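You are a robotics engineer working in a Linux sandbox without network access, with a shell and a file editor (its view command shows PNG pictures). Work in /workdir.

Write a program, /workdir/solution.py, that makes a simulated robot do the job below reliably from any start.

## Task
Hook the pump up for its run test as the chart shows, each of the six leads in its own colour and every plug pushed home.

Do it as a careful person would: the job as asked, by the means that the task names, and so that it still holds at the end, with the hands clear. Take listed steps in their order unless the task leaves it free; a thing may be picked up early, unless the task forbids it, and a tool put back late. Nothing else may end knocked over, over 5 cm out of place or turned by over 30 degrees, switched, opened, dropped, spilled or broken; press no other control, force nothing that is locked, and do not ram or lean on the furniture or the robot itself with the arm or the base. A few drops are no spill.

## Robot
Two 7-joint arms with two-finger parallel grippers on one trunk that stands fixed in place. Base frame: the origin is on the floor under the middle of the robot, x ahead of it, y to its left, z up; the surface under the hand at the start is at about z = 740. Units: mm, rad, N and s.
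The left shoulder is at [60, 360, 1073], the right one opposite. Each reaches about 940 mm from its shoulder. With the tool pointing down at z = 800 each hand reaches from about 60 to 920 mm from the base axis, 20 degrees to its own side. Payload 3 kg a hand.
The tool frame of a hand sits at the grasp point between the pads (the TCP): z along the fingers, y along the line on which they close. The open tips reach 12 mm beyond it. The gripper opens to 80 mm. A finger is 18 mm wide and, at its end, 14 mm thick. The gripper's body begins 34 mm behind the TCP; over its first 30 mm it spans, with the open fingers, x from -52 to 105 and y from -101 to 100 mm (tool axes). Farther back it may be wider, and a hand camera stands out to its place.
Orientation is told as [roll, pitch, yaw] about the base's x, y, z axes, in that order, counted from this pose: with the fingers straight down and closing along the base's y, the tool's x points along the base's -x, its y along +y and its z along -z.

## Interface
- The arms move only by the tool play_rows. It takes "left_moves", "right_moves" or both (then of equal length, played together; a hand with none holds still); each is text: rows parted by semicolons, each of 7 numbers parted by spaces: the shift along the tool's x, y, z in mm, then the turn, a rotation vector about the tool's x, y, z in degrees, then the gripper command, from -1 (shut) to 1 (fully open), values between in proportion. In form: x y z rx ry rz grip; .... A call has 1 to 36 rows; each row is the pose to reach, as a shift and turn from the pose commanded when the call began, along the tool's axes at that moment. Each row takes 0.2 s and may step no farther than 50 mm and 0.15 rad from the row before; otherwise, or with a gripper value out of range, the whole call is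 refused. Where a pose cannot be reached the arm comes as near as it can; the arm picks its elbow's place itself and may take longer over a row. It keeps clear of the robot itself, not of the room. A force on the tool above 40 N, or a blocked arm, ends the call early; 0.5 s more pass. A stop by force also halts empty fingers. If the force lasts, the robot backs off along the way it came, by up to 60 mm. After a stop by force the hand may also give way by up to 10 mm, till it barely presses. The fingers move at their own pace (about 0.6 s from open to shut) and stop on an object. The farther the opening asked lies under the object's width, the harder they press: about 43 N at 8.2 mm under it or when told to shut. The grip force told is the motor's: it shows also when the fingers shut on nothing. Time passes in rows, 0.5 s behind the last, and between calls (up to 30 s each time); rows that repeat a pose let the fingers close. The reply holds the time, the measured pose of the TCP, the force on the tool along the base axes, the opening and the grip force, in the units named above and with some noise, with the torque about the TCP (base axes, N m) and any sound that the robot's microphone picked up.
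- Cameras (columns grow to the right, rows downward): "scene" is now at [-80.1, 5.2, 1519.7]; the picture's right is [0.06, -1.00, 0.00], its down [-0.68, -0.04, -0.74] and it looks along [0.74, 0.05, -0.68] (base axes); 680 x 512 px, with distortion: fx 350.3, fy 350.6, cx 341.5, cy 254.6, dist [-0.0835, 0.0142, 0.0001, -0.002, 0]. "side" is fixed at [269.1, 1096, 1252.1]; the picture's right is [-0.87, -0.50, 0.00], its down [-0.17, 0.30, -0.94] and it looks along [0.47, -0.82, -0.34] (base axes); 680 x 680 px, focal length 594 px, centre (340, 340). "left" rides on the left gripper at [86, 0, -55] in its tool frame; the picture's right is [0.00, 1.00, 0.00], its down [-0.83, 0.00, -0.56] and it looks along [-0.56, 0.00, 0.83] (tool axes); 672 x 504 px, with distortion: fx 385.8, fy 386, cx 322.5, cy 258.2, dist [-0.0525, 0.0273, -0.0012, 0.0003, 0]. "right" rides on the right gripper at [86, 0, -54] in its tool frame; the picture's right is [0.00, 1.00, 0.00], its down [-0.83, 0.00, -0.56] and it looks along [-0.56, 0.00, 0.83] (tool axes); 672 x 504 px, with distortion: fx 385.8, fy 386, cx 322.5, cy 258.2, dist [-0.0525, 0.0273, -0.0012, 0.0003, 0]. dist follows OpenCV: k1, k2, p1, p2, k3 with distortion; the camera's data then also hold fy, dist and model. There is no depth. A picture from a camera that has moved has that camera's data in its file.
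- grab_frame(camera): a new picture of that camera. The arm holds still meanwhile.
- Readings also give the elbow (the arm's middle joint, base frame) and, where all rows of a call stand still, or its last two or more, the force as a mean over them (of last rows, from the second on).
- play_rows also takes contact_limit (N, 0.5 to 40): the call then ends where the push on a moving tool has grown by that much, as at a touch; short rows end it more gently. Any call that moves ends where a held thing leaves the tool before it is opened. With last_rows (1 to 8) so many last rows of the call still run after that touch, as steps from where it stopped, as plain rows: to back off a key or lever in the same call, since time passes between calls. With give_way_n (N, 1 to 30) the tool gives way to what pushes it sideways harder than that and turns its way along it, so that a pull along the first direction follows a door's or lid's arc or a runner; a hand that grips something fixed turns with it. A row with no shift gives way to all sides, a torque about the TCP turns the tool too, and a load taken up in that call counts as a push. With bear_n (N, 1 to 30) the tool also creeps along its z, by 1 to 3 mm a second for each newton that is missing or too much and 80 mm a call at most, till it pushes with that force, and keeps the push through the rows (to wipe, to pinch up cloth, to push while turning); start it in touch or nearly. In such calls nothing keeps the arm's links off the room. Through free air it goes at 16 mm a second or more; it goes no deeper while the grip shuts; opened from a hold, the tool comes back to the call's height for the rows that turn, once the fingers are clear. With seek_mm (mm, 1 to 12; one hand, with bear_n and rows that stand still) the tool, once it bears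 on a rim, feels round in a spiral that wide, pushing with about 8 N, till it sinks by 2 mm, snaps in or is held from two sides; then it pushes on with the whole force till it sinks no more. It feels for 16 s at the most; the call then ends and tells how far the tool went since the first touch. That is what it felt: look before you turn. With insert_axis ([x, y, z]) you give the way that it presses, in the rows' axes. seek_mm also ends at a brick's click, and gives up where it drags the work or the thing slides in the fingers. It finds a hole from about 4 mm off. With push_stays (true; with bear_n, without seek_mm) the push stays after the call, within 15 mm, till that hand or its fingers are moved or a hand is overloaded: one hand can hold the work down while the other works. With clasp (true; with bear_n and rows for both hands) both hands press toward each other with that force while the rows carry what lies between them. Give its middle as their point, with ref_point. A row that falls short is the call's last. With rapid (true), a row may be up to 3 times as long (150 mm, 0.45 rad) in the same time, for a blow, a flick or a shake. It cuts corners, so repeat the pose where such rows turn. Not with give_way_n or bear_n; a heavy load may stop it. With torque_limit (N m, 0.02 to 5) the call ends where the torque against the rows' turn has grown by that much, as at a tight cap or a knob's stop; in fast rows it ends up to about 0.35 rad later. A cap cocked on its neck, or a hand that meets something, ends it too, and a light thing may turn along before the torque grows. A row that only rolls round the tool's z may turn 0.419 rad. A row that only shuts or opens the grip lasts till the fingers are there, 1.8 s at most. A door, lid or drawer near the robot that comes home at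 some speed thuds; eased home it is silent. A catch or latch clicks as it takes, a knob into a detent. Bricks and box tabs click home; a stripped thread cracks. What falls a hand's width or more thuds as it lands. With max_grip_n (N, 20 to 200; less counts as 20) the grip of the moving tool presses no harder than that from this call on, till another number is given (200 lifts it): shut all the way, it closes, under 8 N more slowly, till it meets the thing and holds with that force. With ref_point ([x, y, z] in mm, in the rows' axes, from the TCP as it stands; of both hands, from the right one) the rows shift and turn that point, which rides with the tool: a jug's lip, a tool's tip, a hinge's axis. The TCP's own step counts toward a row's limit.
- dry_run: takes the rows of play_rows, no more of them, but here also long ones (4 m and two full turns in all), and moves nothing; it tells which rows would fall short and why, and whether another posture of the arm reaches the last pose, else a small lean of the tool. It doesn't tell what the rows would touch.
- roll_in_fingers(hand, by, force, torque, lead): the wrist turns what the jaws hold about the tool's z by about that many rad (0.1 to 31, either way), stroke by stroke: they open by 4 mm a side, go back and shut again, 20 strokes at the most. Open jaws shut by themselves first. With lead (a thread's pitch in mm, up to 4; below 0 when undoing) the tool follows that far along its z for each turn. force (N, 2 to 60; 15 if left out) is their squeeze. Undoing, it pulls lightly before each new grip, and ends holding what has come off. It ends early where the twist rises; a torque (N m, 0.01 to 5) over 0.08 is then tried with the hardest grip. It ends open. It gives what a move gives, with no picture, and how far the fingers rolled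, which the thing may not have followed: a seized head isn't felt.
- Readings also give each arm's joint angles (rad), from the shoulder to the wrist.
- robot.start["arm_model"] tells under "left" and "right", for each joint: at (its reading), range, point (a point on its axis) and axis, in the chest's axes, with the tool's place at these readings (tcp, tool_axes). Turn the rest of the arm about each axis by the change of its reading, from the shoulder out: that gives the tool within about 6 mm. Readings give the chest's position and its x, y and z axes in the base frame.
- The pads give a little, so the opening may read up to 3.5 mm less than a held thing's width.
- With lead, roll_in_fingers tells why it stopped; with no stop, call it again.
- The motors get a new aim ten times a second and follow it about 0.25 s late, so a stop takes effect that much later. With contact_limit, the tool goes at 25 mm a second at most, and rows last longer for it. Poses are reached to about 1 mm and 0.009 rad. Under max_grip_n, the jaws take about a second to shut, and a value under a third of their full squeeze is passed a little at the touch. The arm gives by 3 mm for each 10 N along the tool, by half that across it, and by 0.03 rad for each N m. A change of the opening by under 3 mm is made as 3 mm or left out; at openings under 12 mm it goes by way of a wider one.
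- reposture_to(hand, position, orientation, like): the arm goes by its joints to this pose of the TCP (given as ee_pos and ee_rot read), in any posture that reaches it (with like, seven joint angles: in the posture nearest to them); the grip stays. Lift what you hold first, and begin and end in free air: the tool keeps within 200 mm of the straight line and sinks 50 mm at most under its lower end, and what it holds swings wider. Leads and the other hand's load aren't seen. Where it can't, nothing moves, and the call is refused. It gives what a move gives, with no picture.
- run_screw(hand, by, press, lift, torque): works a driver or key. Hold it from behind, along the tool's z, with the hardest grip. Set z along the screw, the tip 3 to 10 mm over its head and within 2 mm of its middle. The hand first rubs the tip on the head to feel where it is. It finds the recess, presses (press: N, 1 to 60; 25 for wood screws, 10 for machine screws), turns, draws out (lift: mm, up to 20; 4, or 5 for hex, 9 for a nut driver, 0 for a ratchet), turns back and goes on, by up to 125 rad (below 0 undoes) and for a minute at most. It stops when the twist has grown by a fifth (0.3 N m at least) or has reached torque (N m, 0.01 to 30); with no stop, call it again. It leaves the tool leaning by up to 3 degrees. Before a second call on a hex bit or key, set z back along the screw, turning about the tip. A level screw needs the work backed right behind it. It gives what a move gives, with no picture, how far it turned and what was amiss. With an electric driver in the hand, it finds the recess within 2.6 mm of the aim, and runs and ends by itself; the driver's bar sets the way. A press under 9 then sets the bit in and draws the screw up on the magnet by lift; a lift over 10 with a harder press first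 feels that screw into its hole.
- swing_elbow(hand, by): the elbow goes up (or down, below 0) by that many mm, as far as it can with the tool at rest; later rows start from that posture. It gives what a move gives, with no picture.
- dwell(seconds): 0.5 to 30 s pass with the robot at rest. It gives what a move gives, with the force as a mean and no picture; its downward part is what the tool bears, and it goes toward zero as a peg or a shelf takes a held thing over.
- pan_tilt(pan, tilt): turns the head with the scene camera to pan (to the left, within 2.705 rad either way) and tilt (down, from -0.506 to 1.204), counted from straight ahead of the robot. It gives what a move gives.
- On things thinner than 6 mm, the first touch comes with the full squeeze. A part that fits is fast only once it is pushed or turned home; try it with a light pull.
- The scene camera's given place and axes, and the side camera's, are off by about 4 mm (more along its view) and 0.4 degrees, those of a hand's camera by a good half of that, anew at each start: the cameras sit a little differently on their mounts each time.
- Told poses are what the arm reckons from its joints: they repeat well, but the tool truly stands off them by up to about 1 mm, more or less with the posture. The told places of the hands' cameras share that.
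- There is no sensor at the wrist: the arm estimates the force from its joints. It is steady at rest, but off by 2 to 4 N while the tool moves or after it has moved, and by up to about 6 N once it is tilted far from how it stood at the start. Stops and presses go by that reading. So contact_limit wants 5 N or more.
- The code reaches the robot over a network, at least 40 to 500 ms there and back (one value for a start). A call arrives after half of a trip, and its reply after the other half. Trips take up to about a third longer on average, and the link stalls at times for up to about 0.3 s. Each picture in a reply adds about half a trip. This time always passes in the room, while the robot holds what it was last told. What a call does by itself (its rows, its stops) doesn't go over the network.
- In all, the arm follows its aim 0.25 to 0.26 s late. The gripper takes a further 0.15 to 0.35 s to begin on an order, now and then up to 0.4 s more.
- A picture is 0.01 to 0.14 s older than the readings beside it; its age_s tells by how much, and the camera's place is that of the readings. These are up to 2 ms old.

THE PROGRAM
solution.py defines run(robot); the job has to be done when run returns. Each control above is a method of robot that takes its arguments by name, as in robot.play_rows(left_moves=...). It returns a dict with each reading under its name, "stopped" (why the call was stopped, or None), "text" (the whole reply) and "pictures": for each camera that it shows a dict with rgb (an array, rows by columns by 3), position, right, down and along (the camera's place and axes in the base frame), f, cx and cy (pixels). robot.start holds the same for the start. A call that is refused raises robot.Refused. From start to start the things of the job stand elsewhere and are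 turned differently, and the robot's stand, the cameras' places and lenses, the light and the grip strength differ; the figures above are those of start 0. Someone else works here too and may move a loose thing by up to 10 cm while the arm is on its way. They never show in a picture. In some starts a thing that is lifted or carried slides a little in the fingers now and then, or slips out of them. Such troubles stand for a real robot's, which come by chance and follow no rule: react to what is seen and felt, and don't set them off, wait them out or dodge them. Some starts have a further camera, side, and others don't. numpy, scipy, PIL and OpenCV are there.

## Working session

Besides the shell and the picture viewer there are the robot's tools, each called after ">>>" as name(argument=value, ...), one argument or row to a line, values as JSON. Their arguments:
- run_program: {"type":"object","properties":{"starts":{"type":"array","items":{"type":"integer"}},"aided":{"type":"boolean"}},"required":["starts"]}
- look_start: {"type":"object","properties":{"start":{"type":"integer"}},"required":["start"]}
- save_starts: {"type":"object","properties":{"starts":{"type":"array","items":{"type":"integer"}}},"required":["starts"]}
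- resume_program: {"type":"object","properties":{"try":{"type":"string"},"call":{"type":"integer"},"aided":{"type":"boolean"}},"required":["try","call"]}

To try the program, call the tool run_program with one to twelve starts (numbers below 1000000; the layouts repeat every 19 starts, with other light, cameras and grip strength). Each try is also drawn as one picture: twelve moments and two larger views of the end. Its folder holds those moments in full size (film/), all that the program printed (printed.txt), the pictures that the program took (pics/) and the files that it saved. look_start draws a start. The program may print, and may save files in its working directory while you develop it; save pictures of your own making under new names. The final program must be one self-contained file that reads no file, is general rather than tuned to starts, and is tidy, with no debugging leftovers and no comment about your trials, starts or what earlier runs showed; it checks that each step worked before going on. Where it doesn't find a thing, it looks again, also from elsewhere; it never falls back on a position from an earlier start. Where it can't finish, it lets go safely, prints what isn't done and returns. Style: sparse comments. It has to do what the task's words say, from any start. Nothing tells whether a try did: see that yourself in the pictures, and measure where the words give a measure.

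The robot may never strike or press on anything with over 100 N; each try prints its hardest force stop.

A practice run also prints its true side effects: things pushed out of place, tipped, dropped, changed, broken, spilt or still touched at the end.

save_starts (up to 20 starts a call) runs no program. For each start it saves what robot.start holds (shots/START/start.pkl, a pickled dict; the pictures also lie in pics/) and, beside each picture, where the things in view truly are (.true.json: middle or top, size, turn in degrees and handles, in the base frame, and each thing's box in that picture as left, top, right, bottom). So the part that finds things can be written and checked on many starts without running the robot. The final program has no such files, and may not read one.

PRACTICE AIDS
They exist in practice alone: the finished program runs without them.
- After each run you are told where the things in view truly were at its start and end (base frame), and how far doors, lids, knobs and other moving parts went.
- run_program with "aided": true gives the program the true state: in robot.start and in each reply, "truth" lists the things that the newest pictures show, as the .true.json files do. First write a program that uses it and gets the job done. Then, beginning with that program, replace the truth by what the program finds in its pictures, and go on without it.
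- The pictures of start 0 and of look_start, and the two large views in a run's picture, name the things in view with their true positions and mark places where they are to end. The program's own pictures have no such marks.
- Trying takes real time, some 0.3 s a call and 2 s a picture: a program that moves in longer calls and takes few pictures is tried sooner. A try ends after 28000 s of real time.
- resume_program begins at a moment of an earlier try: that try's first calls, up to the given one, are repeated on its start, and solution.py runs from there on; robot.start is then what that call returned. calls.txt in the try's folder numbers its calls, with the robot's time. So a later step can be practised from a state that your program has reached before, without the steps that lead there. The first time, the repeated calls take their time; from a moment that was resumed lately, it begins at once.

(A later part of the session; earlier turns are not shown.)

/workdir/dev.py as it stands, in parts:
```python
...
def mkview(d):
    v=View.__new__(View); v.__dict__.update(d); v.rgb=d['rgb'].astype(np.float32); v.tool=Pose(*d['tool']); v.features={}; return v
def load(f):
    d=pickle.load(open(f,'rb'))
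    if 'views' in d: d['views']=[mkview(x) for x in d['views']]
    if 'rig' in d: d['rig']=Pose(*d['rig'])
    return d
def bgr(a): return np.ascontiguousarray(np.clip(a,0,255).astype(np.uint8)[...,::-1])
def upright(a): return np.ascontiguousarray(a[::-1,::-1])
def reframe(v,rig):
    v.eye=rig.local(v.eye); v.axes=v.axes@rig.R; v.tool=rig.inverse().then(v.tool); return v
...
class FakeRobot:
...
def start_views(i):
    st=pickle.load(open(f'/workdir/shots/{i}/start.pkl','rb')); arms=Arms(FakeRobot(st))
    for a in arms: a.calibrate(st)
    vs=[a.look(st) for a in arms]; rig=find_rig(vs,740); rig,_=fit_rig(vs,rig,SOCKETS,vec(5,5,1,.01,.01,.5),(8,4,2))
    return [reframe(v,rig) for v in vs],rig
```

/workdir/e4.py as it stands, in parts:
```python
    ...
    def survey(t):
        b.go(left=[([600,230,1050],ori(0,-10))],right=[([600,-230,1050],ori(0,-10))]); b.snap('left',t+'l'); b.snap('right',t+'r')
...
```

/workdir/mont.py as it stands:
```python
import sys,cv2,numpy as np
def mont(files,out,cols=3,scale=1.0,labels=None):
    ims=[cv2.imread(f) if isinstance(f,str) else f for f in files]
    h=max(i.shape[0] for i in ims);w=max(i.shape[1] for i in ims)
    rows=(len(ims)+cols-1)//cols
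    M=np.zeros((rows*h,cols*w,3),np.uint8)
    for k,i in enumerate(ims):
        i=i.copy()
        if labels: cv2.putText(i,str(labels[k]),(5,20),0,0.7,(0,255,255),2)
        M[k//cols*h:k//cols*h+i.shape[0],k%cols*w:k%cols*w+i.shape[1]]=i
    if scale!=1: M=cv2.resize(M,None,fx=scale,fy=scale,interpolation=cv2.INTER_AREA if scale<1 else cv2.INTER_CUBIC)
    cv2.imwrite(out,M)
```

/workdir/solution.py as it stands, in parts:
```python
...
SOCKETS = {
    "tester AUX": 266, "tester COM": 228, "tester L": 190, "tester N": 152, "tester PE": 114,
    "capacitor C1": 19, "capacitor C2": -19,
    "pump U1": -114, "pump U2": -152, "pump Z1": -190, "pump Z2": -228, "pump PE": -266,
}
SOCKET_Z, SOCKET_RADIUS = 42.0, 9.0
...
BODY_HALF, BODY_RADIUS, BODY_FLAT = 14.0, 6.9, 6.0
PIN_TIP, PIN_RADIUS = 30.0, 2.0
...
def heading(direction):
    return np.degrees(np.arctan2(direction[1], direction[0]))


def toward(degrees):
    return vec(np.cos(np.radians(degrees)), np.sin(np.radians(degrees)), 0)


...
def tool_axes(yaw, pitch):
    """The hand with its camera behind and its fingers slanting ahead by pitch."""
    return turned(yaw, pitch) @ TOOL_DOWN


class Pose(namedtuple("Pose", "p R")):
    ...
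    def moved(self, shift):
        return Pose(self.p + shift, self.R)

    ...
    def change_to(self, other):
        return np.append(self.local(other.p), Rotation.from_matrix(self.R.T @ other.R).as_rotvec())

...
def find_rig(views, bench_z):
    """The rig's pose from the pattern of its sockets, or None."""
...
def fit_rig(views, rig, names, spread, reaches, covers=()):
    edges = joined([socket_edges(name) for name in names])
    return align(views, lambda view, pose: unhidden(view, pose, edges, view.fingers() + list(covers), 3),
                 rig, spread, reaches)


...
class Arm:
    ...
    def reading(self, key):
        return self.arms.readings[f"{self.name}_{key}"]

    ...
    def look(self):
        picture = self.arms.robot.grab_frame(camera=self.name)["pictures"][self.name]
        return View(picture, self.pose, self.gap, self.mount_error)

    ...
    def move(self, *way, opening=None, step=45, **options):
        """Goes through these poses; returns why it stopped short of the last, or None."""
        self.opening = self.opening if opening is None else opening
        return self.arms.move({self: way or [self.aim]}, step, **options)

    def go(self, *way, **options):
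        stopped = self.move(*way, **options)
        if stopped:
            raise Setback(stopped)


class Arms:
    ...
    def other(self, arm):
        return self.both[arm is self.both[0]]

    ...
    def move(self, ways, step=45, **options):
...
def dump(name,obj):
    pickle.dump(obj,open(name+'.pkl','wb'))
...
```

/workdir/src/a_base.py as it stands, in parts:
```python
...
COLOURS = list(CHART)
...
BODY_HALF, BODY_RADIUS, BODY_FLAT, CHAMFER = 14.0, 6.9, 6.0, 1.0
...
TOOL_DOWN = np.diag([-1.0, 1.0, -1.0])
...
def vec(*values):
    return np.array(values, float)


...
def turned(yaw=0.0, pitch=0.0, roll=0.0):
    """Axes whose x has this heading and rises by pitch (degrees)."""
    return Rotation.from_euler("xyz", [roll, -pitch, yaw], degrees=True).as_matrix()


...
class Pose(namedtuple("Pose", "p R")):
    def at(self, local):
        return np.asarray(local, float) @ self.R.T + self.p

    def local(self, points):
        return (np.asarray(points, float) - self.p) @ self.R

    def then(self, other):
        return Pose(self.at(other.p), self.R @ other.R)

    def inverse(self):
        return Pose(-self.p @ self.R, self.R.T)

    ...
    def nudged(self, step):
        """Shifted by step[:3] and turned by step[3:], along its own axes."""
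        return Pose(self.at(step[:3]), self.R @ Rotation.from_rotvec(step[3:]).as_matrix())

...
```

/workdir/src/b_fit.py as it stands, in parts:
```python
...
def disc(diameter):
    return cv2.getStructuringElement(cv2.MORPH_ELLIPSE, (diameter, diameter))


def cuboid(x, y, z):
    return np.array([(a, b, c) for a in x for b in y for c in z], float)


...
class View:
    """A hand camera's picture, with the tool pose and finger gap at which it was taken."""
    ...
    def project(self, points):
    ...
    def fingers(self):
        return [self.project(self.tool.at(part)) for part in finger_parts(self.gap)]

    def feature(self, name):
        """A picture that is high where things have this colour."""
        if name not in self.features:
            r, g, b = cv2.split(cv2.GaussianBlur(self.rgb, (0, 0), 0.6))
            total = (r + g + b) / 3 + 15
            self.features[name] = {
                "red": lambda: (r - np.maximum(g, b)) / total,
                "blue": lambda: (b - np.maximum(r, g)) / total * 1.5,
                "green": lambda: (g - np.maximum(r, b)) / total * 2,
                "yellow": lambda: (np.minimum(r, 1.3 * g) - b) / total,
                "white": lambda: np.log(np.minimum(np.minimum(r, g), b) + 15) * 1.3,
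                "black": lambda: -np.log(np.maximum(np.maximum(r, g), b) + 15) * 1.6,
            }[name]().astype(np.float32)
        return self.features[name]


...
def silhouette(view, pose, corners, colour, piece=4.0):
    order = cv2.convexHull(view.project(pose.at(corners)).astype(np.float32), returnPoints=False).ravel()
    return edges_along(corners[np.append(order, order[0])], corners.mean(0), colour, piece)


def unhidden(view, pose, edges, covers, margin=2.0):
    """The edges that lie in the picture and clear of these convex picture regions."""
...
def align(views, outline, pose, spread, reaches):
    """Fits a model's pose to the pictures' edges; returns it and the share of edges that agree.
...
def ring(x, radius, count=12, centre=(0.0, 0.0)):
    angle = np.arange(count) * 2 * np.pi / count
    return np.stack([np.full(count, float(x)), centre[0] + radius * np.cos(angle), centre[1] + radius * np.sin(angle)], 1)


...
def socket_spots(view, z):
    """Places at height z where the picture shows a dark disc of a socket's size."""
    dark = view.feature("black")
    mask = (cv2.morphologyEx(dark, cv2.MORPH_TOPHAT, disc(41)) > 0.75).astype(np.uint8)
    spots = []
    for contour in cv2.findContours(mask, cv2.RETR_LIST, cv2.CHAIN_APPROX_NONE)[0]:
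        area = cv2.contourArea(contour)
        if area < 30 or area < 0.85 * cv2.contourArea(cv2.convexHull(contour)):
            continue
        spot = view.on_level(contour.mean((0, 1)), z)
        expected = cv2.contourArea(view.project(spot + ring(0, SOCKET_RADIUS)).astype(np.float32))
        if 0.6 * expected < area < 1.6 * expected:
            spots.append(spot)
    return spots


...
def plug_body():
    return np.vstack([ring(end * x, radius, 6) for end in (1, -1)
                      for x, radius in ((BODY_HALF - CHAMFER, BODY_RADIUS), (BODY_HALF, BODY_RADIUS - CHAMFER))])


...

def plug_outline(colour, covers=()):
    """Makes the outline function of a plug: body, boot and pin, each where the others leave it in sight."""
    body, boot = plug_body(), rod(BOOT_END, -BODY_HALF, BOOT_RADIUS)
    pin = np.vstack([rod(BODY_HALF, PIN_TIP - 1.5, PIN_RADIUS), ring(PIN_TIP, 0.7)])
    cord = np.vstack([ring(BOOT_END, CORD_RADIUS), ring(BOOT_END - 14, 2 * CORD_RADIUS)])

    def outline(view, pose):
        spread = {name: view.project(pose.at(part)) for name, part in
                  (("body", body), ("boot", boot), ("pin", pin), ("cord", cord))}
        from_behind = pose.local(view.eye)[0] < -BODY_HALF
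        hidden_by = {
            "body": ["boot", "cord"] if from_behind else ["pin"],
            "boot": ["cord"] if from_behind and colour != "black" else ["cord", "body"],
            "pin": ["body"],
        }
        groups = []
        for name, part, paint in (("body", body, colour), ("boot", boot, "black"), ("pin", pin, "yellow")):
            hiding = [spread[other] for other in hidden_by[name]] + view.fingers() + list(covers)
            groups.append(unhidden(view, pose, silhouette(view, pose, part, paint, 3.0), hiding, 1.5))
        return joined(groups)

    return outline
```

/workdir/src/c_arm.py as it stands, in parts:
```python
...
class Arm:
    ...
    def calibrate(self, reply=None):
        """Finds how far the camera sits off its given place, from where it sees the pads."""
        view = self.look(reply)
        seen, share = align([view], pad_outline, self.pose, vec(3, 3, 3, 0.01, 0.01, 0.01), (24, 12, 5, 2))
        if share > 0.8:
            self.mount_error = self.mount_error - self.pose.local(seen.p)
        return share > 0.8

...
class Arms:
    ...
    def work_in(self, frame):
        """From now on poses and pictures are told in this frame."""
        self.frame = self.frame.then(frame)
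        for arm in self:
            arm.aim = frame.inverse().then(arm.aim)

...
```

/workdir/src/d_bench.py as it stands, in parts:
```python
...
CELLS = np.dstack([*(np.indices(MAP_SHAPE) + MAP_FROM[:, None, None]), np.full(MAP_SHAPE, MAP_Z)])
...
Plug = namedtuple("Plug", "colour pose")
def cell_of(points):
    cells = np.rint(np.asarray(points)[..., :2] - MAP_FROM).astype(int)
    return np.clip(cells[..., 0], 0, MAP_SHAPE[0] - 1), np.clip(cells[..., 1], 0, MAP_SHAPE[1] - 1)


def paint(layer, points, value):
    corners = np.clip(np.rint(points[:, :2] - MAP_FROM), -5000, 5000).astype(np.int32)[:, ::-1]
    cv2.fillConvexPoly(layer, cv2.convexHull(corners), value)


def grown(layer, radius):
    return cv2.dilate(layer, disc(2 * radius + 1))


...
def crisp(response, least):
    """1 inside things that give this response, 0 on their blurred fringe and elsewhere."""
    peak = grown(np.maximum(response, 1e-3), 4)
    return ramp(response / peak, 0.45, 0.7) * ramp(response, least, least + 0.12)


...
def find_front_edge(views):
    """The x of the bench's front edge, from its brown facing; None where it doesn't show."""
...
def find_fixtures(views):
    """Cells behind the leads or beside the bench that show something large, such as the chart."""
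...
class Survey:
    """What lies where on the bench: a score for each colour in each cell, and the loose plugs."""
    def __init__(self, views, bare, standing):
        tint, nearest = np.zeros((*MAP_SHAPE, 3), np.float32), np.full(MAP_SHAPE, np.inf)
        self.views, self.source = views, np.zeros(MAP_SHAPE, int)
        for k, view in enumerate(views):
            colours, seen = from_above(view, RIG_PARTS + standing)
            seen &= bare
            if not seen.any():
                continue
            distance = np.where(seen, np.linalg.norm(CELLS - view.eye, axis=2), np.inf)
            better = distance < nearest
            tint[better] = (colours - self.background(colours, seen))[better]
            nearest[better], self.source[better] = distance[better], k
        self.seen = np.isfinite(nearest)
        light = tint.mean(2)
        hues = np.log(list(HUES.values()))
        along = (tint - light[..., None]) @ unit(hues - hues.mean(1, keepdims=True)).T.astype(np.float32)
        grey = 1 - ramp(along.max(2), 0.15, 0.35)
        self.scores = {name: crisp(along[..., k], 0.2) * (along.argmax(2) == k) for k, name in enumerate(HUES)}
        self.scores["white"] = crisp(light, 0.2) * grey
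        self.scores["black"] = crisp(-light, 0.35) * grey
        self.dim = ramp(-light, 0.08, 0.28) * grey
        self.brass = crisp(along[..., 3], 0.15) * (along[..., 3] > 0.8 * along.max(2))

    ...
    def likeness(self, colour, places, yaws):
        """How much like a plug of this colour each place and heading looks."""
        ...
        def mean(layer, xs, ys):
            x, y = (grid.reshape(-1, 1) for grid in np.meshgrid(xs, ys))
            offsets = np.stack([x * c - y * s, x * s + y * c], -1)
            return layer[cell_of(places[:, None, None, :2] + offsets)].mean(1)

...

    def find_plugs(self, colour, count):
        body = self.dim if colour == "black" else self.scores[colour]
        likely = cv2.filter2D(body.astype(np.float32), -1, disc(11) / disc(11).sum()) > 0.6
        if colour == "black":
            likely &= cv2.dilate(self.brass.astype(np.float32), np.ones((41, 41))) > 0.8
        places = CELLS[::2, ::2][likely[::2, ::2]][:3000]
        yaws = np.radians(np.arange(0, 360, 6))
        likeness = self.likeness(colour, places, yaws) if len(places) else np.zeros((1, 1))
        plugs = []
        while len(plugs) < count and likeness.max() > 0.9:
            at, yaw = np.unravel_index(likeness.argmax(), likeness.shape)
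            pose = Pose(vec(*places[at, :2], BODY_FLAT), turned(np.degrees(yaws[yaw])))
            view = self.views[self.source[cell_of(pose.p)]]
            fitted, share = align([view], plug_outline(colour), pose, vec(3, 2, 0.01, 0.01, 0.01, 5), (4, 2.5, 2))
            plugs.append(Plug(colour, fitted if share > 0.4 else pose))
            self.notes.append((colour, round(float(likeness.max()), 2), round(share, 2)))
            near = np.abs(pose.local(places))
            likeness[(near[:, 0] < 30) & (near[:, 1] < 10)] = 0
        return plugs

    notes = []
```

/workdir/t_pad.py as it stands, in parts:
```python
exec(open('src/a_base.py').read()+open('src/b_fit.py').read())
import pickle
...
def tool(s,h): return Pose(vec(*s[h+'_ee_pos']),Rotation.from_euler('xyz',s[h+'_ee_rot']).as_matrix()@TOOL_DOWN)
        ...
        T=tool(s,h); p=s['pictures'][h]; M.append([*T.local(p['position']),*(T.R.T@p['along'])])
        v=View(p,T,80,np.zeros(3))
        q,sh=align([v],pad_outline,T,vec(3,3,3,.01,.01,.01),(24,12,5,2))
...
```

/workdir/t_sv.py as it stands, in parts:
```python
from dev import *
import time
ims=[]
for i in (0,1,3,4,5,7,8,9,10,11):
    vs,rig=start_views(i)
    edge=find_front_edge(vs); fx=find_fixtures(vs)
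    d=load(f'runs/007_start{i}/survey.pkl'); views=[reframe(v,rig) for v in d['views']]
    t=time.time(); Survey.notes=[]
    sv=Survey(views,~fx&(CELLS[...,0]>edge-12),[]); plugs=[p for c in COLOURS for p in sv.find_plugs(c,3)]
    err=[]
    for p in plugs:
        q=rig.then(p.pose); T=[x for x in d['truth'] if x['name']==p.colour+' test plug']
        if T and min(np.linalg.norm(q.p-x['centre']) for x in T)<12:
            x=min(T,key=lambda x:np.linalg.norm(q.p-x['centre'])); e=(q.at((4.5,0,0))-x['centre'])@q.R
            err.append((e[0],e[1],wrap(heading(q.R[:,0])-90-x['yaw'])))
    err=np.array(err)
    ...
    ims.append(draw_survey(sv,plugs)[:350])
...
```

View /workdir/v/g.png

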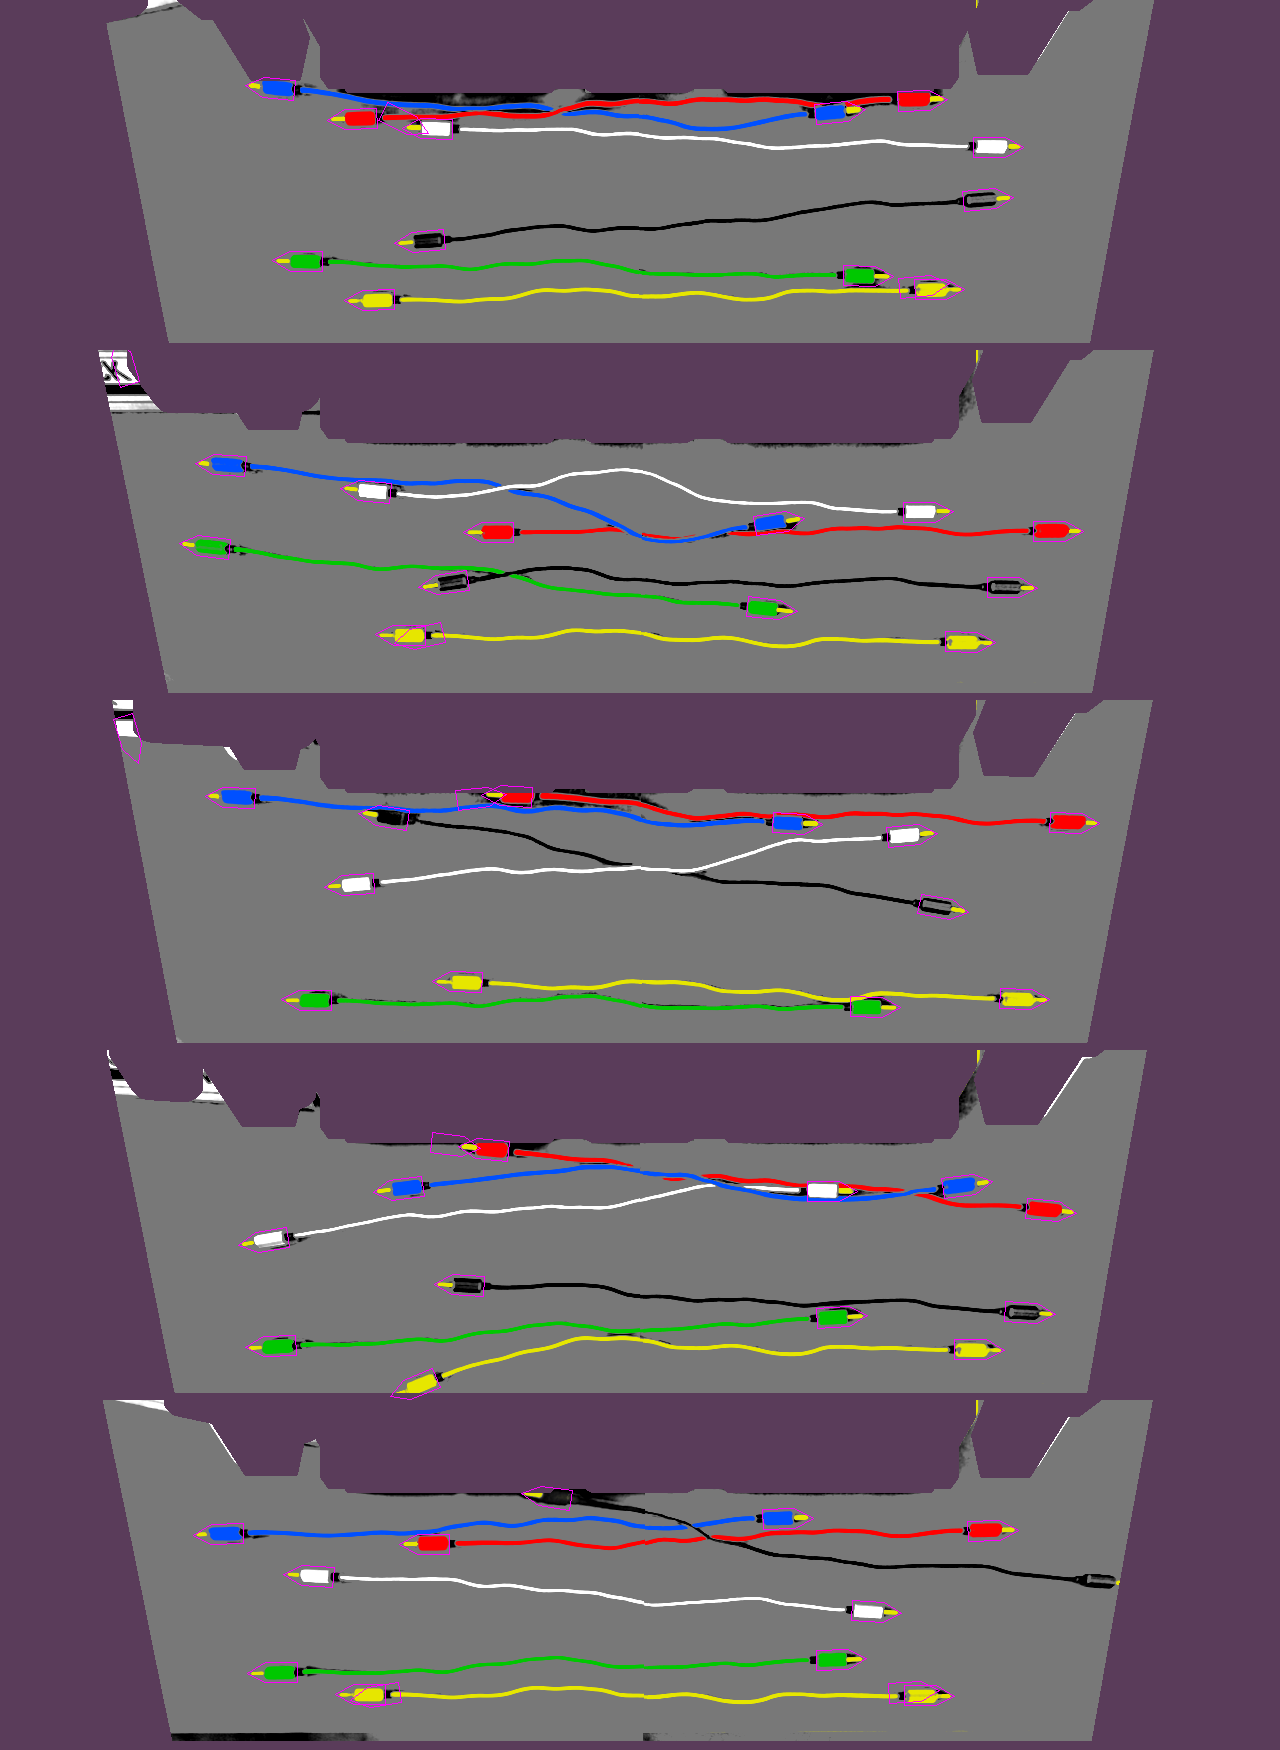

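```bash
cd /workdir; cat >> dev.py <<'EOF'
def overlay(v,items,zoom=4,size=(110,90),centre=None,gain=1.0):
    "items: list of (pose,outline)"
    c=v.project(items[0][0].p if centre is None else centre)
    im=cv2.resize(bgr(cv2.getRectSubPix(v.rgb,size,(float(c[0]),float(c[1])))*gain),None,fx=zoom,fy=zoom,interpolation=cv2.INTER_CUBIC)
    o=(np.array(size)*zoom-1)/2
    for k,(pose,outline) in enumerate(items):
        e=outline(v,pose)
        for m in v.project(pose.at((e.start+e.end)/2)):
            cv2.circle(im,tuple(int(round(t)) for t in (m-c)*zoom+o),1,((255,0,255),(255,255,0),(0,255,255))[k%3],-1)
    return upright(im)
def ypr(R):
    r=Rotation.from_matrix(R).as_euler('xyz',degrees=True); return np.array([r[2],-r[1],r[0]]).round(1)
EOF
cat > t2.py <<'EOF'
from dev import *
st=pickle.load(open('shots/0/start.pkl','rb')); arms=Arms(FakeRobot(st)); a=arms.both[1]; a.calibrate(st)
def cam(p): return Pose(vec(*p['position']),np.array([p['right'],p['down'],p['along']]).T)
M=cam(st['pictures']['right']).inverse().then(a.pose)
def V(f,gap):
    p=pickle.load(open(f,'rb'))['pictures']['right']; return View(p,arms.frame,cam(p).then(M),gap,a.mount_error)
ims=[]
for f,gap,col,c,yaw in (('003_start0/a0',26,'green',(619,-165),180),('003_start0/a0',26,'white',(674,-156),172),('003_start0/a3',10.7,'blue',(771,-230),-177),('003_start0/a5',10.7,'blue',(771,-230),-177),('006_start0/a3',37,'red',(714,-348),175)):
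    v=V(f'runs/{f}.pkl',gap); p=Pose(vec(*c,746),turned(yaw+90)).nudged(vec(-4.5,0,0,0,0,0))
    q,sh=align([v],plug_outline(col),p,vec(2,2,1,3,1,3),(12,6,3,2))
    print(col,round(sh,2),p.local(q.p).round(1),ypr(q.R)); ims.append(overlay(v,[(q,plug_outline(col))],zoom=3,size=(180,120) if col!='red' else (180,120),centre=q.at((4,0,0))))
v=V('runs/003_start0/a3.pkl',10.7)
p=Pose(v.tool.p+(11,0,-11),turned(0,3,30))
q,sh=align([v],plug_outline('green'),p,vec(1.5,.5,1.5,5,5,1.5),(10,5,3,2)); print(sh,(q.p-v.tool.p).round(1),ypr(q.R),ypr(v.tool.R@TOOL_DOWN))
ims.append(overlay(v,[(q,plug_outline('green'))],zoom=6,size=(90,60)))
mont(ims,'v/h.png',cols=3)
EOF
python3 t2.py
```

```text
green 1.0 [ 1.5 -0.3  0.5] [-90.4   0.3  -0.3]
white 0.98 [-1.7 -1.4  1.9] [-97.3   0.1  -0.1]
blue 0.7 [ 0.4 -2.6  1.6] [-87.1   0.1   1.8]
blue 0.6 [-0.4 -1.4  1.3] [-87.9   0.6   2.7]
red 0.44 [-4.6  0.5  0.5] [-93.5   0.   -0.8]
1.0 [ 11.2  -0.2 -10.6] [-0.5  8.1 30.8] [ 0.3 30.1 -0. ]
```

View /workdir/v/h.png

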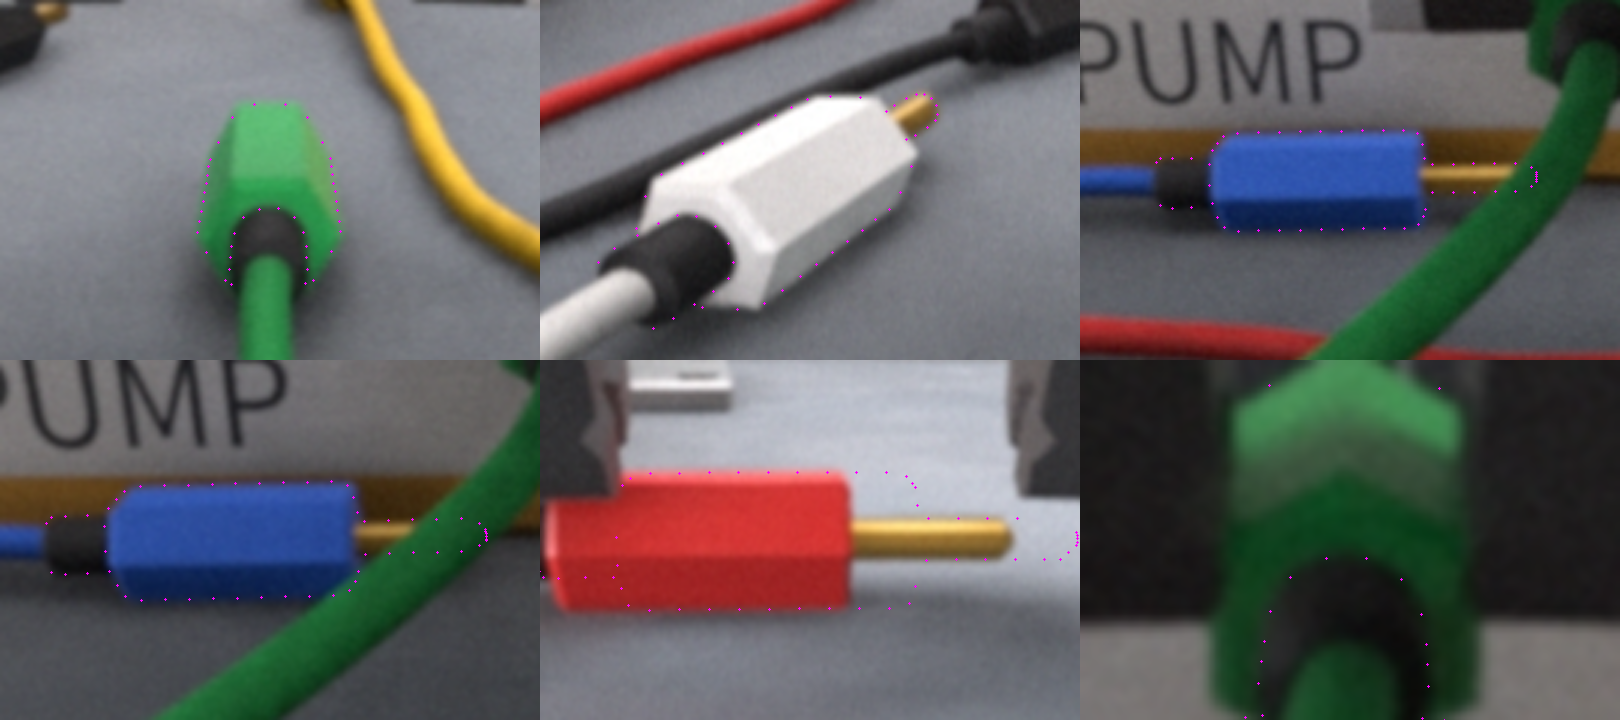

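```bash
cd /workdir; python3 - <<'EOF'
s=open('src/b_fit.py').read()
a=s.index("            r, g, b = cv2.split("); b=s.index("            }[name]()")
s=s[:a]+'''            r, g, b = cv2.split(cv2.GaussianBlur(self.rgb, (0, 0), 0.6) / (self.rgb.mean() + 10))
            self.features[name] = {
                "red": lambda: r - np.maximum(g, b),
                "blue": lambda: (b - np.maximum(r, g)) * 1.5,
                "green": lambda: (g - np.maximum(r, b)) * 2,
                "yellow": lambda: np.minimum(r, 1.3 * g) - b,
                "white": lambda: np.minimum(np.minimum(r, g), b),
                "black": lambda: -np.maximum(np.maximum(r, g), b) * 1.6,
'''+s[b:]
s=s.replace('''    dark = view.feature("black")
    mask = (cv2.morphologyEx(dark, cv2.MORPH_TOPHAT, disc(41)) > 0.75).astype(np.uint8)''','''    dark = -np.log(cv2.GaussianBlur(view.rgb, (0, 0), 0.6).max(2) + 15)
    mask = (cv2.morphologyEx(dark, cv2.MORPH_TOPHAT, disc(41)) > 0.47).astype(np.uint8)''')
s=s.replace('''    return np.vstack([ring(end * x, radius, 6) for end in (1, -1)
                      for x, radius in ((BODY_HALF - CHAMFER, BODY_RADIUS), (BODY_HALF, BODY_RADIUS - CHAMFER))])''','''    return np.vstack([ring(-BODY_HALF, BODY_RADIUS - CHAMFER, 6), ring(CHAMFER - BODY_HALF, BODY_RADIUS, 6),
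                      ring(BODY_HALF - CHAMFER / 2, BODY_RADIUS, 6), ring(BODY_HALF, BODY_RADIUS - CHAMFER / 2, 6)])''')
s=s.replace("def plug_outline(colour, covers=()):","def plug_outline(colour):")
s=s.replace('''            hiding = [spread[other] for other in hidden_by[name]] + view.fingers() + list(covers)
            groups.append(unhidden(view, pose, silhouette(view, pose, part, paint, 3.0), hiding, 1.5))''','''            hiding = [spread[other] for other in hidden_by[name]] + view.fingers()
            piece = max(np.linalg.norm(pose.p - view.eye) / 90, 1.5)
            groups.append(unhidden(view, pose, silhouette(view, pose, part, paint, piece), hiding, 1.5))''')
open('src/b_fit.py','w').write(s)
s=open('src/d_bench.py').read()
s=s.replace("likeness.max() > 0.9","likeness.max() > 1.1")
s=s.replace('''            self.notes.append((colour, round(float(likeness.max()), 2), round(share, 2)))
''','''            self.notes.append((colour, round(float(likeness.max()), 2), round(share, 2)))  #dev
            paint(self.brass, plugs[-1].pose.at(cuboid((-16, 33), (-9, 9), (0,))), 0)
''')
s=s.replace("\n    notes = []\n","    notes = []  #dev\n")
s=s.replace("self.brass = crisp(along[..., 3], 0.15) * (along[..., 3] > 0.8 * along.max(2))","self.brass = crisp(along[..., 3], 0.15) * (along[..., 3] > 0.8 * along.max(2)).astype(np.float32)")
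open('src/d_bench.py','w').write(s)
EOF
python3 t_sv.py; python3 t2.py; sed -i 's/View(p,T,80/View(p,Pose(np.zeros(3),np.eye(3)),T,80/' t_pad.py; python3 t_pad.py | tail -5
```

```text
0 -242.0 13 0.8 err [2.  0.9 0.9] [1.1 0.4 0.1] minlike 1.15 minshare 0.33 [('black', 1.15, 0.33)]
1 -242.0 13 0.8 err [3.4 2.2 1. ] [ 2.2 -0.1 -0.3] minlike 1.27 minshare 0.35 [('black', 1.27, 0.35)]
3 -240.0 13 0.8 err [3.1 2.1 1.4] [ 1.2 -0.5  0.3] minlike 1.21 minshare 0.47 [('black', 1.21, 0.47)]
4 -243.0 12 0.7 err [3.4 1.1 0.7] [ 1.5  0.2 -0. ] minlike 1.39 minshare 0.37 [('black', 1.39, 0.37)]
5 -242.0 13 0.7 err [3.4 1.  1.1] [ 1.6 -0.1 -0.3] minlike 1.17 minshare 0.29 [('black', 1.17, 0.29)]
7 -242.0 13 0.7 err [1.8 2.1 1. ] [ 1.2 -0.4 -0. ] minlike 1.13 minshare 0.31 [('black', 1.13, 0.31)]
8 -242.0 13 0.7 err [3.1 0.9 0.8] [1.3 0.2 0. ] minlike 1.14 minshare 0.33 [('black', 1.14, 0.33)]
9 -242.0 13 0.7 err [2.2 1.9 0.8] [-0.3  0.5  0.4] minlike 1.17 minshare 0.22 [('black', 1.17, 0.22)]
10 -242.0 13 0.7 err [  3.4   2.  179.5] [ 2.1 -0.7 -0. ] minlike 1.15 minshare 0.27 [('yellow', 1.54, 0.98), ('white', 1.46, 0.92), ('black', 1.15, 0.27)]
11 -240.0 13 0.6 err [1.5 1.3 1.3] [ 0.4 -0.4  0.2] minlike 1.16 minshare 0.55 [('black', 1.29, 0.55), ('black', 1.16, 0.96)]
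green 1.0 [ 0.4 -0.3  0.9] [-90.3  -0.2  -0.2]
white 1.0 [-0.7 -0.9  1.6] [-97.   -0.1  -0.9]
blue 0.86 [ 0.3 -2.   1.3] [-87.8   0.1   2.2]
blue 0.71 [ 0.2 -2.3  1.5] [-88.1   0.2   2.8]
red 0.54 [-5.4 -0.   0.6] [-93.6  -0.    0.4]
1.0 [ 10.2  -0.1 -10.6] [-0.1  6.9 30.7] [ 0.3 30.1 -0. ]
17 [1.8 0.9 2. ] 1.0 [-0.1 -0.8 -2. ] 1.0 [785.  48. 740.] ([783.1, 48.4, 741.2], 0.07, 1.0) ([785.8, 49.2, 740.6], -0.19, 1.0)
18 [-0.6 -2.7 -1.6] 1.0 [-1.2 -1.8 -0.2] 1.0 [ 782. -300.  740.] ([783.2, -300.8, 740.0], 0.17, 1.0) ([783.1, -299.3, 739.2], 0.32, 1.0)
[-0.19608238  0.48805528 -0.32984963] [-0.0066131   0.69906121 -0.7551389 ] [1.78574591 1.78126675 2.46433444]
[ 8.55309834e+01 -7.14846733e-02 -5.45255190e+01 -5.62603699e-01
 -8.53558749e-05  8.26733936e-01] [0.50012483 0.49243351 0.18603199 0.00076798 0.00107979 0.00053624]
```

```bash
cd /workdir; cat > t2.py <<'EOF'
from dev import *
ims=[]
for i in (0,1,3,4,5,9,10,11):
    vs,rig=start_views(i)
    edge=find_front_edge(vs); fx=find_fixtures(vs)
    d=load(f'runs/007_start{i}/survey.pkl'); views=[reframe(v,rig) for v in d['views']]
    sv=Survey(views,~fx&(CELLS[...,0]>edge-12),[]); plugs=[p for c in COLOURS for p in sv.find_plugs(c,3)]
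    p=plugs[-1]; v=sv.views[sv.source[cell_of(p.pose.p)]]
    ims.append(overlay(v,[(p.pose,plug_outline('black'))],zoom=3,size=(110,70),gain=1.4))
mont(ims,'v/h.png',cols=4)
EOF
python3 t2.py
```

```text
(no output)
```

View /workdir/v/h.png

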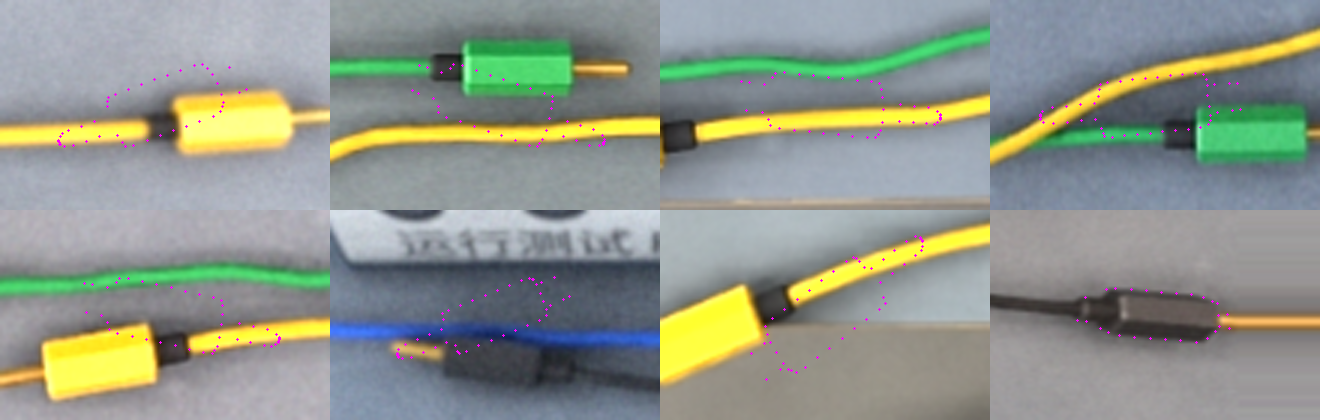

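```bash
cd /workdir; python3 - <<'EOF'
s=open('src/d_bench.py').read()
a=s.index("    def find_plugs(")
s=s[:a]+'''    def find_plugs(self, colour, count):
        body = self.dim if colour == "black" else self.scores[colour]
        likely = cv2.filter2D(body.astype(np.float32), -1, disc(11) / disc(11).sum()) > 0.6
        if colour == "black":
            _, labels, stats, _ = cv2.connectedComponentsWithStats((self.brass > 0.5).astype(np.uint8))
            self.brass[grown((stats[:, 2:4].max(1) > 30)[labels].astype(np.uint8) * (labels > 0), 1) > 0] = 0
            likely &= cv2.dilate(self.brass, np.ones((41, 41))) > 0.8
        places, yaws = CELLS[::2, ::2][likely[::2, ::2]][:3000], np.radians(np.arange(0, 360, 6))
        plugs = []
        for _ in range(count + 3):
            likeness = self.likeness(colour, places, yaws) if len(places) and len(plugs) < count else np.zeros(1)
            if likeness.max() < 1.1:
                break
            at, yaw = np.unravel_index(likeness.argmax(), likeness.shape)
            pose = Pose(vec(*places[at, :2], BODY_FLAT), turned(np.degrees(yaws[yaw])))
            view = self.views[self.source[cell_of(pose.p)]]
            fitted, share = align([view], plug_outline(colour), pose, vec(3, 2, 0.01, 0.01, 0.01, 5), (4, 2.5, 2))
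            self.notes.append((colour, round(float(likeness.max()), 2), round(share, 2)))  #dev
            if likeness.max() + share > 1.65:
                plugs.append(Plug(colour, fitted if share > 0.4 else pose))
                paint(self.brass, plugs[-1].pose.at(cuboid((-16, 33), (-7, 7), (0,))), 0)
            near = np.abs(pose.local(places))
            places = places[(near[:, 0] > 24) | (near[:, 1] > 9)]
        return plugs

    notes = []  #dev


'''
s=s.replace("self.brass = crisp(along[..., 3], 0.15) * (along[..., 3] > 0.8 * along.max(2)).astype(np.float32)","self.brass = (crisp(along[..., 3], 0.15) * (along[..., 3] > 0.8 * along.max(2))).astype(np.float32)")
open('src/d_bench.py','w').write(s)
EOF
python3 t_sv.py
cat > build.sh <<'EOF'
#!/bin/sh
# build.sh dev [extra.py] | final
cd /workdir
if [ "$1" = final ]; then
  cat src/[a-y]_*.py | grep -v '#dev$' > solution.py
else
  cat src/[a-y]_*.py src/z_dev.py $2 > solution.py
fi
python3 -m py_compile solution.py
EOF
chmod +x build.sh
cat > src/z_dev.py <<'EOF'


import pickle, time, os
_T0 = time.time(); _N = [0]; _ARMS = []
def _vd(v):
    d = dict(v.__dict__); d['features'] = {}; d['rgb'] = d['rgb'].astype(np.uint8); d['tool'] = tuple(d['tool']); return d
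def _plain(x):
    if isinstance(x, View): return ('View', _vd(x))
    if isinstance(x, Pose): return ('Pose', tuple(x))
    if isinstance(x, (list, tuple)): return [_plain(y) for y in x]
    if isinstance(x, dict): return {k: _plain(y) for k, y in x.items()}
    return x
def keep(tag, **things):
    _N[0] += 1
    pickle.dump(_plain(things), open(f'{_N[0]:03d}_{tag}.pkl', 'wb'))
    return _N[0]
def ypr(R):
    r = Rotation.from_matrix(R).as_euler('xyz', degrees=True); return np.array([r[2], -r[1], r[0]]).round(1)
def _fmt(x):
    if isinstance(x, Pose): return f'{x.p.round(1).tolist()}{ypr(x.R).tolist()}'
    if isinstance(x, np.ndarray): return str(x.round(1).tolist())
    if isinstance(x, (float, np.floating)): return f'{x:.2f}'
    return str(x)
_LOG = open('log.txt', 'a', buffering=1)
_CALLS = [0]
def note(*things):
    t = _ARMS[0].readings['time_s'] if _ARMS else 0
    _LOG.write(f'[{t:.0f}s c{_CALLS[0]}] ' + ' '.join(map(_fmt, things)) + '\n')
class Spy:
    def __init__(s, robot): s.robot, s.start, s.Refused, s.truth = robot, robot.start, robot.Refused, None
    def __getattr__(s, name):
        def call(**kw):
            r = getattr(s.robot, name)(**kw); _CALLS[0] += 1
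            if r.get('truth'): s.truth = r['truth']
            return r
        return call
def truth_near(arms, colour, p):
    T = [x for x in (arms.robot.truth or []) if x['name'] == colour + ' test plug']
    if not T: return ''
    x = min(T, key=lambda x: np.linalg.norm(arms.frame.local(x['centre']) - p))
    return f"TRUTH {arms.frame.local(x['centre']).round(1).tolist()} yaw {x['yaw']} tilt {x['tilt']} {x.get('foot_top_z')}"
EOF
cat >> dev.py <<'EOF'
def unplain(x):
    if isinstance(x,tuple) and x[0]=='View': return mkview(x[1])
    if isinstance(x,tuple) and x[0]=='Pose': return Pose(*x[1])
    if isinstance(x,list): return [unplain(y) for y in x]
    if isinstance(x,dict): return {k:unplain(y) for k,y in x.items()}
    return x
def kept(run,n):
    return unplain(pickle.load(open(glob.glob(f'/workdir/runs/{run}/{n:03d}_*.pkl')[0],'rb')))
EOF
cat > x2.py <<'EOF'
def held(view):
    v=View.__new__(View); v.__dict__.update(view.__dict__); T=view.tool
    v.eye,v.axes,v.tool=T.local(view.eye),view.axes@T.R,Pose(np.zeros(3),np.eye(3)); return v
def run(robot):
    robot=Spy(robot); arms=Arms(robot); _ARMS.append(arms)
    for a in arms: a.calibrate(robot.start)
    views=[a.look(robot.start) for a in arms]
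    rig=find_rig(views,740); rig,sh=fit_rig(views,rig,SOCKETS,vec(5,5,1,.01,.01,.5),(8,4,2)); arms.work_in(rig); note('rig',rig)
    I=Pose(np.zeros(3),np.eye(3)); L,Rt=arms.both
    R=tool_axes(0,-22); SV={a:Pose(vec(-150,225*a.side,340)-R@vec(85.5,0,-54.5),R) for a in arms}
    for a,y in ((L,171),(Rt,-171)):
        for p in (20,30):
            R=tool_axes(0,p); a.go(Pose(vec(-70,y,120),R),Pose(vec(-42,y,52),R),opening=10)
            s=a.move(Pose(vec(-8,y,52),R),step=1,contact_limit=5); note('block',a.name,p,a.pose.p,bool(s),a.reading('force'))
            a.go(Pose(vec(-70,y,60),R))
        a.go(SV[a],opening=80)
    for colour,side,back,pitch,sock in (('green',-1,9,30,'pump PE'),('green',1,6,30,'tester PE'),('yellow',1,11,33,'tester AUX'),('yellow',-1,8,25,'capacitor C1')):
        a=L if side>0 else Rt
        for b in arms: b.opening=80
        arms.move({b:[SV[b]] for b in arms}); vs=[b.look() for b in arms]; keep('survey',views=vs)
        sv=Survey(vs,CELLS[...,0]>-255,[]); ps=[p for p in sv.find_plugs(colour,2) if p.pose.p[0]<-60]
        if not ps: note('none'); continue
        P=max(ps,key=lambda p:p.pose.p[1]*side).pose; note(colour,'survey',P)
        def grasp(P):
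            yaw=heading(P.R[:,0]); z=9*np.sin(np.radians(pitch))+12*np.cos(np.radians(pitch))
            return Pose(vec(*(P.p-back*toward(yaw))[:2],z),tool_axes(yaw,pitch))
        g=grasp(P); a.opening=21; o=arms.other(a)
        arms.move({a:[g.moved((0,0,120)),g.moved((0,0,50))],o:[SV[o].moved((0,200*o.side,0))]}); v=a.look()
        P,sh=align([v],plug_outline(colour),P,vec(2,2,1,3,1.5,3),(12,6,3,2)); note('close',keep('close',view=v,pose=P,colour=colour),P,sh,P.at((4.5,0,0)),truth_near(arms,colour,P.p))
        g=grasp(P); a.go(g.moved((0,0,6))); s=a.move(g.moved((0,0,-4)),step=1,contact_limit=5); note('touch',a.pose.p-g.p,bool(s),a.reading('force'))
        a.go(opening=0); note('gap',a.gap); H=a.pose.inverse().then(P)
        v=a.look(); Q,sh=align([held(v)],plug_outline(colour),H,vec(1.5,.7,1.2,8,3,1.5),(8,4,2,2)); note('gripped',keep('grip',view=v,pose=a.pose.then(Q),colour=colour),H.change_to(Q)[:3],np.degrees(H.change_to(Q)[3:]),sh)
        a.go(a.aim.moved((0,0,2)))
        for k in range(3): arms.call('dwell',seconds=1); note('gap',a.gap)
        y=SOCKETS[sock]; off=-57 if sock in('tester AUX','capacitor C1') else 57; R=tool_axes(0,pitch)
        a.go(a.aim.moved((0,0,50)),Pose(vec(-115,y+off,90),R),Pose(vec(-99,y+off,57),R),step=30); note('gap',a.gap)
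        v=a.look(); best=None
        for roll in (-30,0,30):
            Q,sh=align([held(v)],plug_outline(colour),H.nudged(vec(0,0,-.5,np.radians(roll),-.05,0)),vec(1.5,.7,1.5,6,5,1.5),(10,5,3,2))
            if best is None or sh>best[1]: best=Q,sh
        Q,sh=best; W=a.pose.then(Q)
        note('held',keep('held',view=v,pose=W,colour=colour),H.change_to(Q)[:3],W,sh,W.at((4.5,0,0)),truth_near(arms,colour,W.p))
        G,sh=fit_rig([v],I,[sock],vec(.01,2,2,.01,.01,.01),(8,4,2)); mouth=G.at((0,y,SOCKET_Z)); note('mouth',mouth,sh)
        def tool_for(Q,depth):
            W=Pose(np.zeros(3),R).then(Q); yaw,pit,_=ypr(W.R); Rn=turned(0,-pit)@turned(-yaw)@R
            return Pose(mouth+(depth,0,0)-Rn@Q.at((PIN_TIP,0,0)),Rn)
        a.go(tool_for(Q,-40).moved((0,0,15)),tool_for(Q,-12).moved((0,0,10)),tool_for(Q,-10),step=20); v=a.look()
        Q2,sh=align([held(v)],plug_outline(colour),Q,vec(.7,.4,.7,3,2,1),(4,2,2)); W=a.pose.then(Q2); Q=Q2
        note('held2',keep('held',view=v,pose=W,colour=colour),W,sh,W.at((4.5,0,0)),truth_near(arms,colour,W.p))
        def tip(): return a.pose.then(Q).at((PIN_TIP,0,0))-mouth
        a.go(tool_for(Q,-3)); note('tip',tip(),a.reading('force'),a.reading('torque'))
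        s=a.move(tool_for(Q,10),step=1.5,contact_limit=10); note('push1',tip(),bool(s),a.reading('force'),a.reading('torque'),'block',a.pose.at((-53,0,-45.5)))
        s=a.move(tool_for(Q,24),step=1.5,contact_limit=28); note('push2',tip(),bool(s),a.reading('force'),a.reading('torque'),'snap' in arms.readings['text'],'block',a.pose.at((-53,0,-45.5)))
        a.move(a.pose,opening=20); a.go(a.aim.moved((-20,0,25))); v=a.look(); note('after',keep('after',view=v),truth_near(arms,colour,mouth))
        a.go(a.aim.moved((-30,0,80)))
    for b in arms: b.opening=80
    arms.move({b:[SV[b]] for b in arms}); vs=[b.look() for b in arms]; keep('survey',views=vs)
EOF
./build.sh dev x2.py
```

```text
0 -242.0 12 0.6 err [2.  0.9 0.9] [1.1 0.4 0.1] minlike 1.8 minshare 0.94 []
1 -242.0 12 0.9 err [3.4 2.2 1. ] [ 2.2 -0.1 -0.3] minlike 1.74 minshare 0.82 []
3 -240.0 12 0.7 err [3.1 2.1 1.4] [ 1.2 -0.5  0.3] minlike 1.77 minshare 0.88 []
4 -243.0 11 0.7 err [3.4 1.1 0.7] [ 1.5  0.2 -0. ] minlike 1.67 minshare 0.92 []
5 -242.0 12 0.7 err [3.4 1.  1.1] [ 1.6 -0.1 -0.3] minlike 1.79 minshare 0.87 []
7 -242.0 12 0.7 err [1.8 2.1 1. ] [ 1.2 -0.4 -0. ] minlike 1.74 minshare 0.83 []
8 -242.0 12 0.7 err [3.1 0.9 0.8] [1.3 0.2 0. ] minlike 1.78 minshare 0.87 []
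9 -242.0 12 0.7 err [2.2 1.9 0.8] [-0.3  0.5  0.4] minlike 1.55 minshare 0.84 []
10 -242.0 12 0.8 err [  3.4   2.  179.5] [ 2.1 -0.7 -0. ] minlike 1.46 minshare 0.92 [('yellow', 1.54, 0.98), ('white', 1.46, 0.92)]
11 -240.0 12 0.7 err [1.5 1.3 1.3] [ 0.4 -0.4  0.2] minlike 1.16 minshare 0.58 [('black', 1.16, 0.96)]
```

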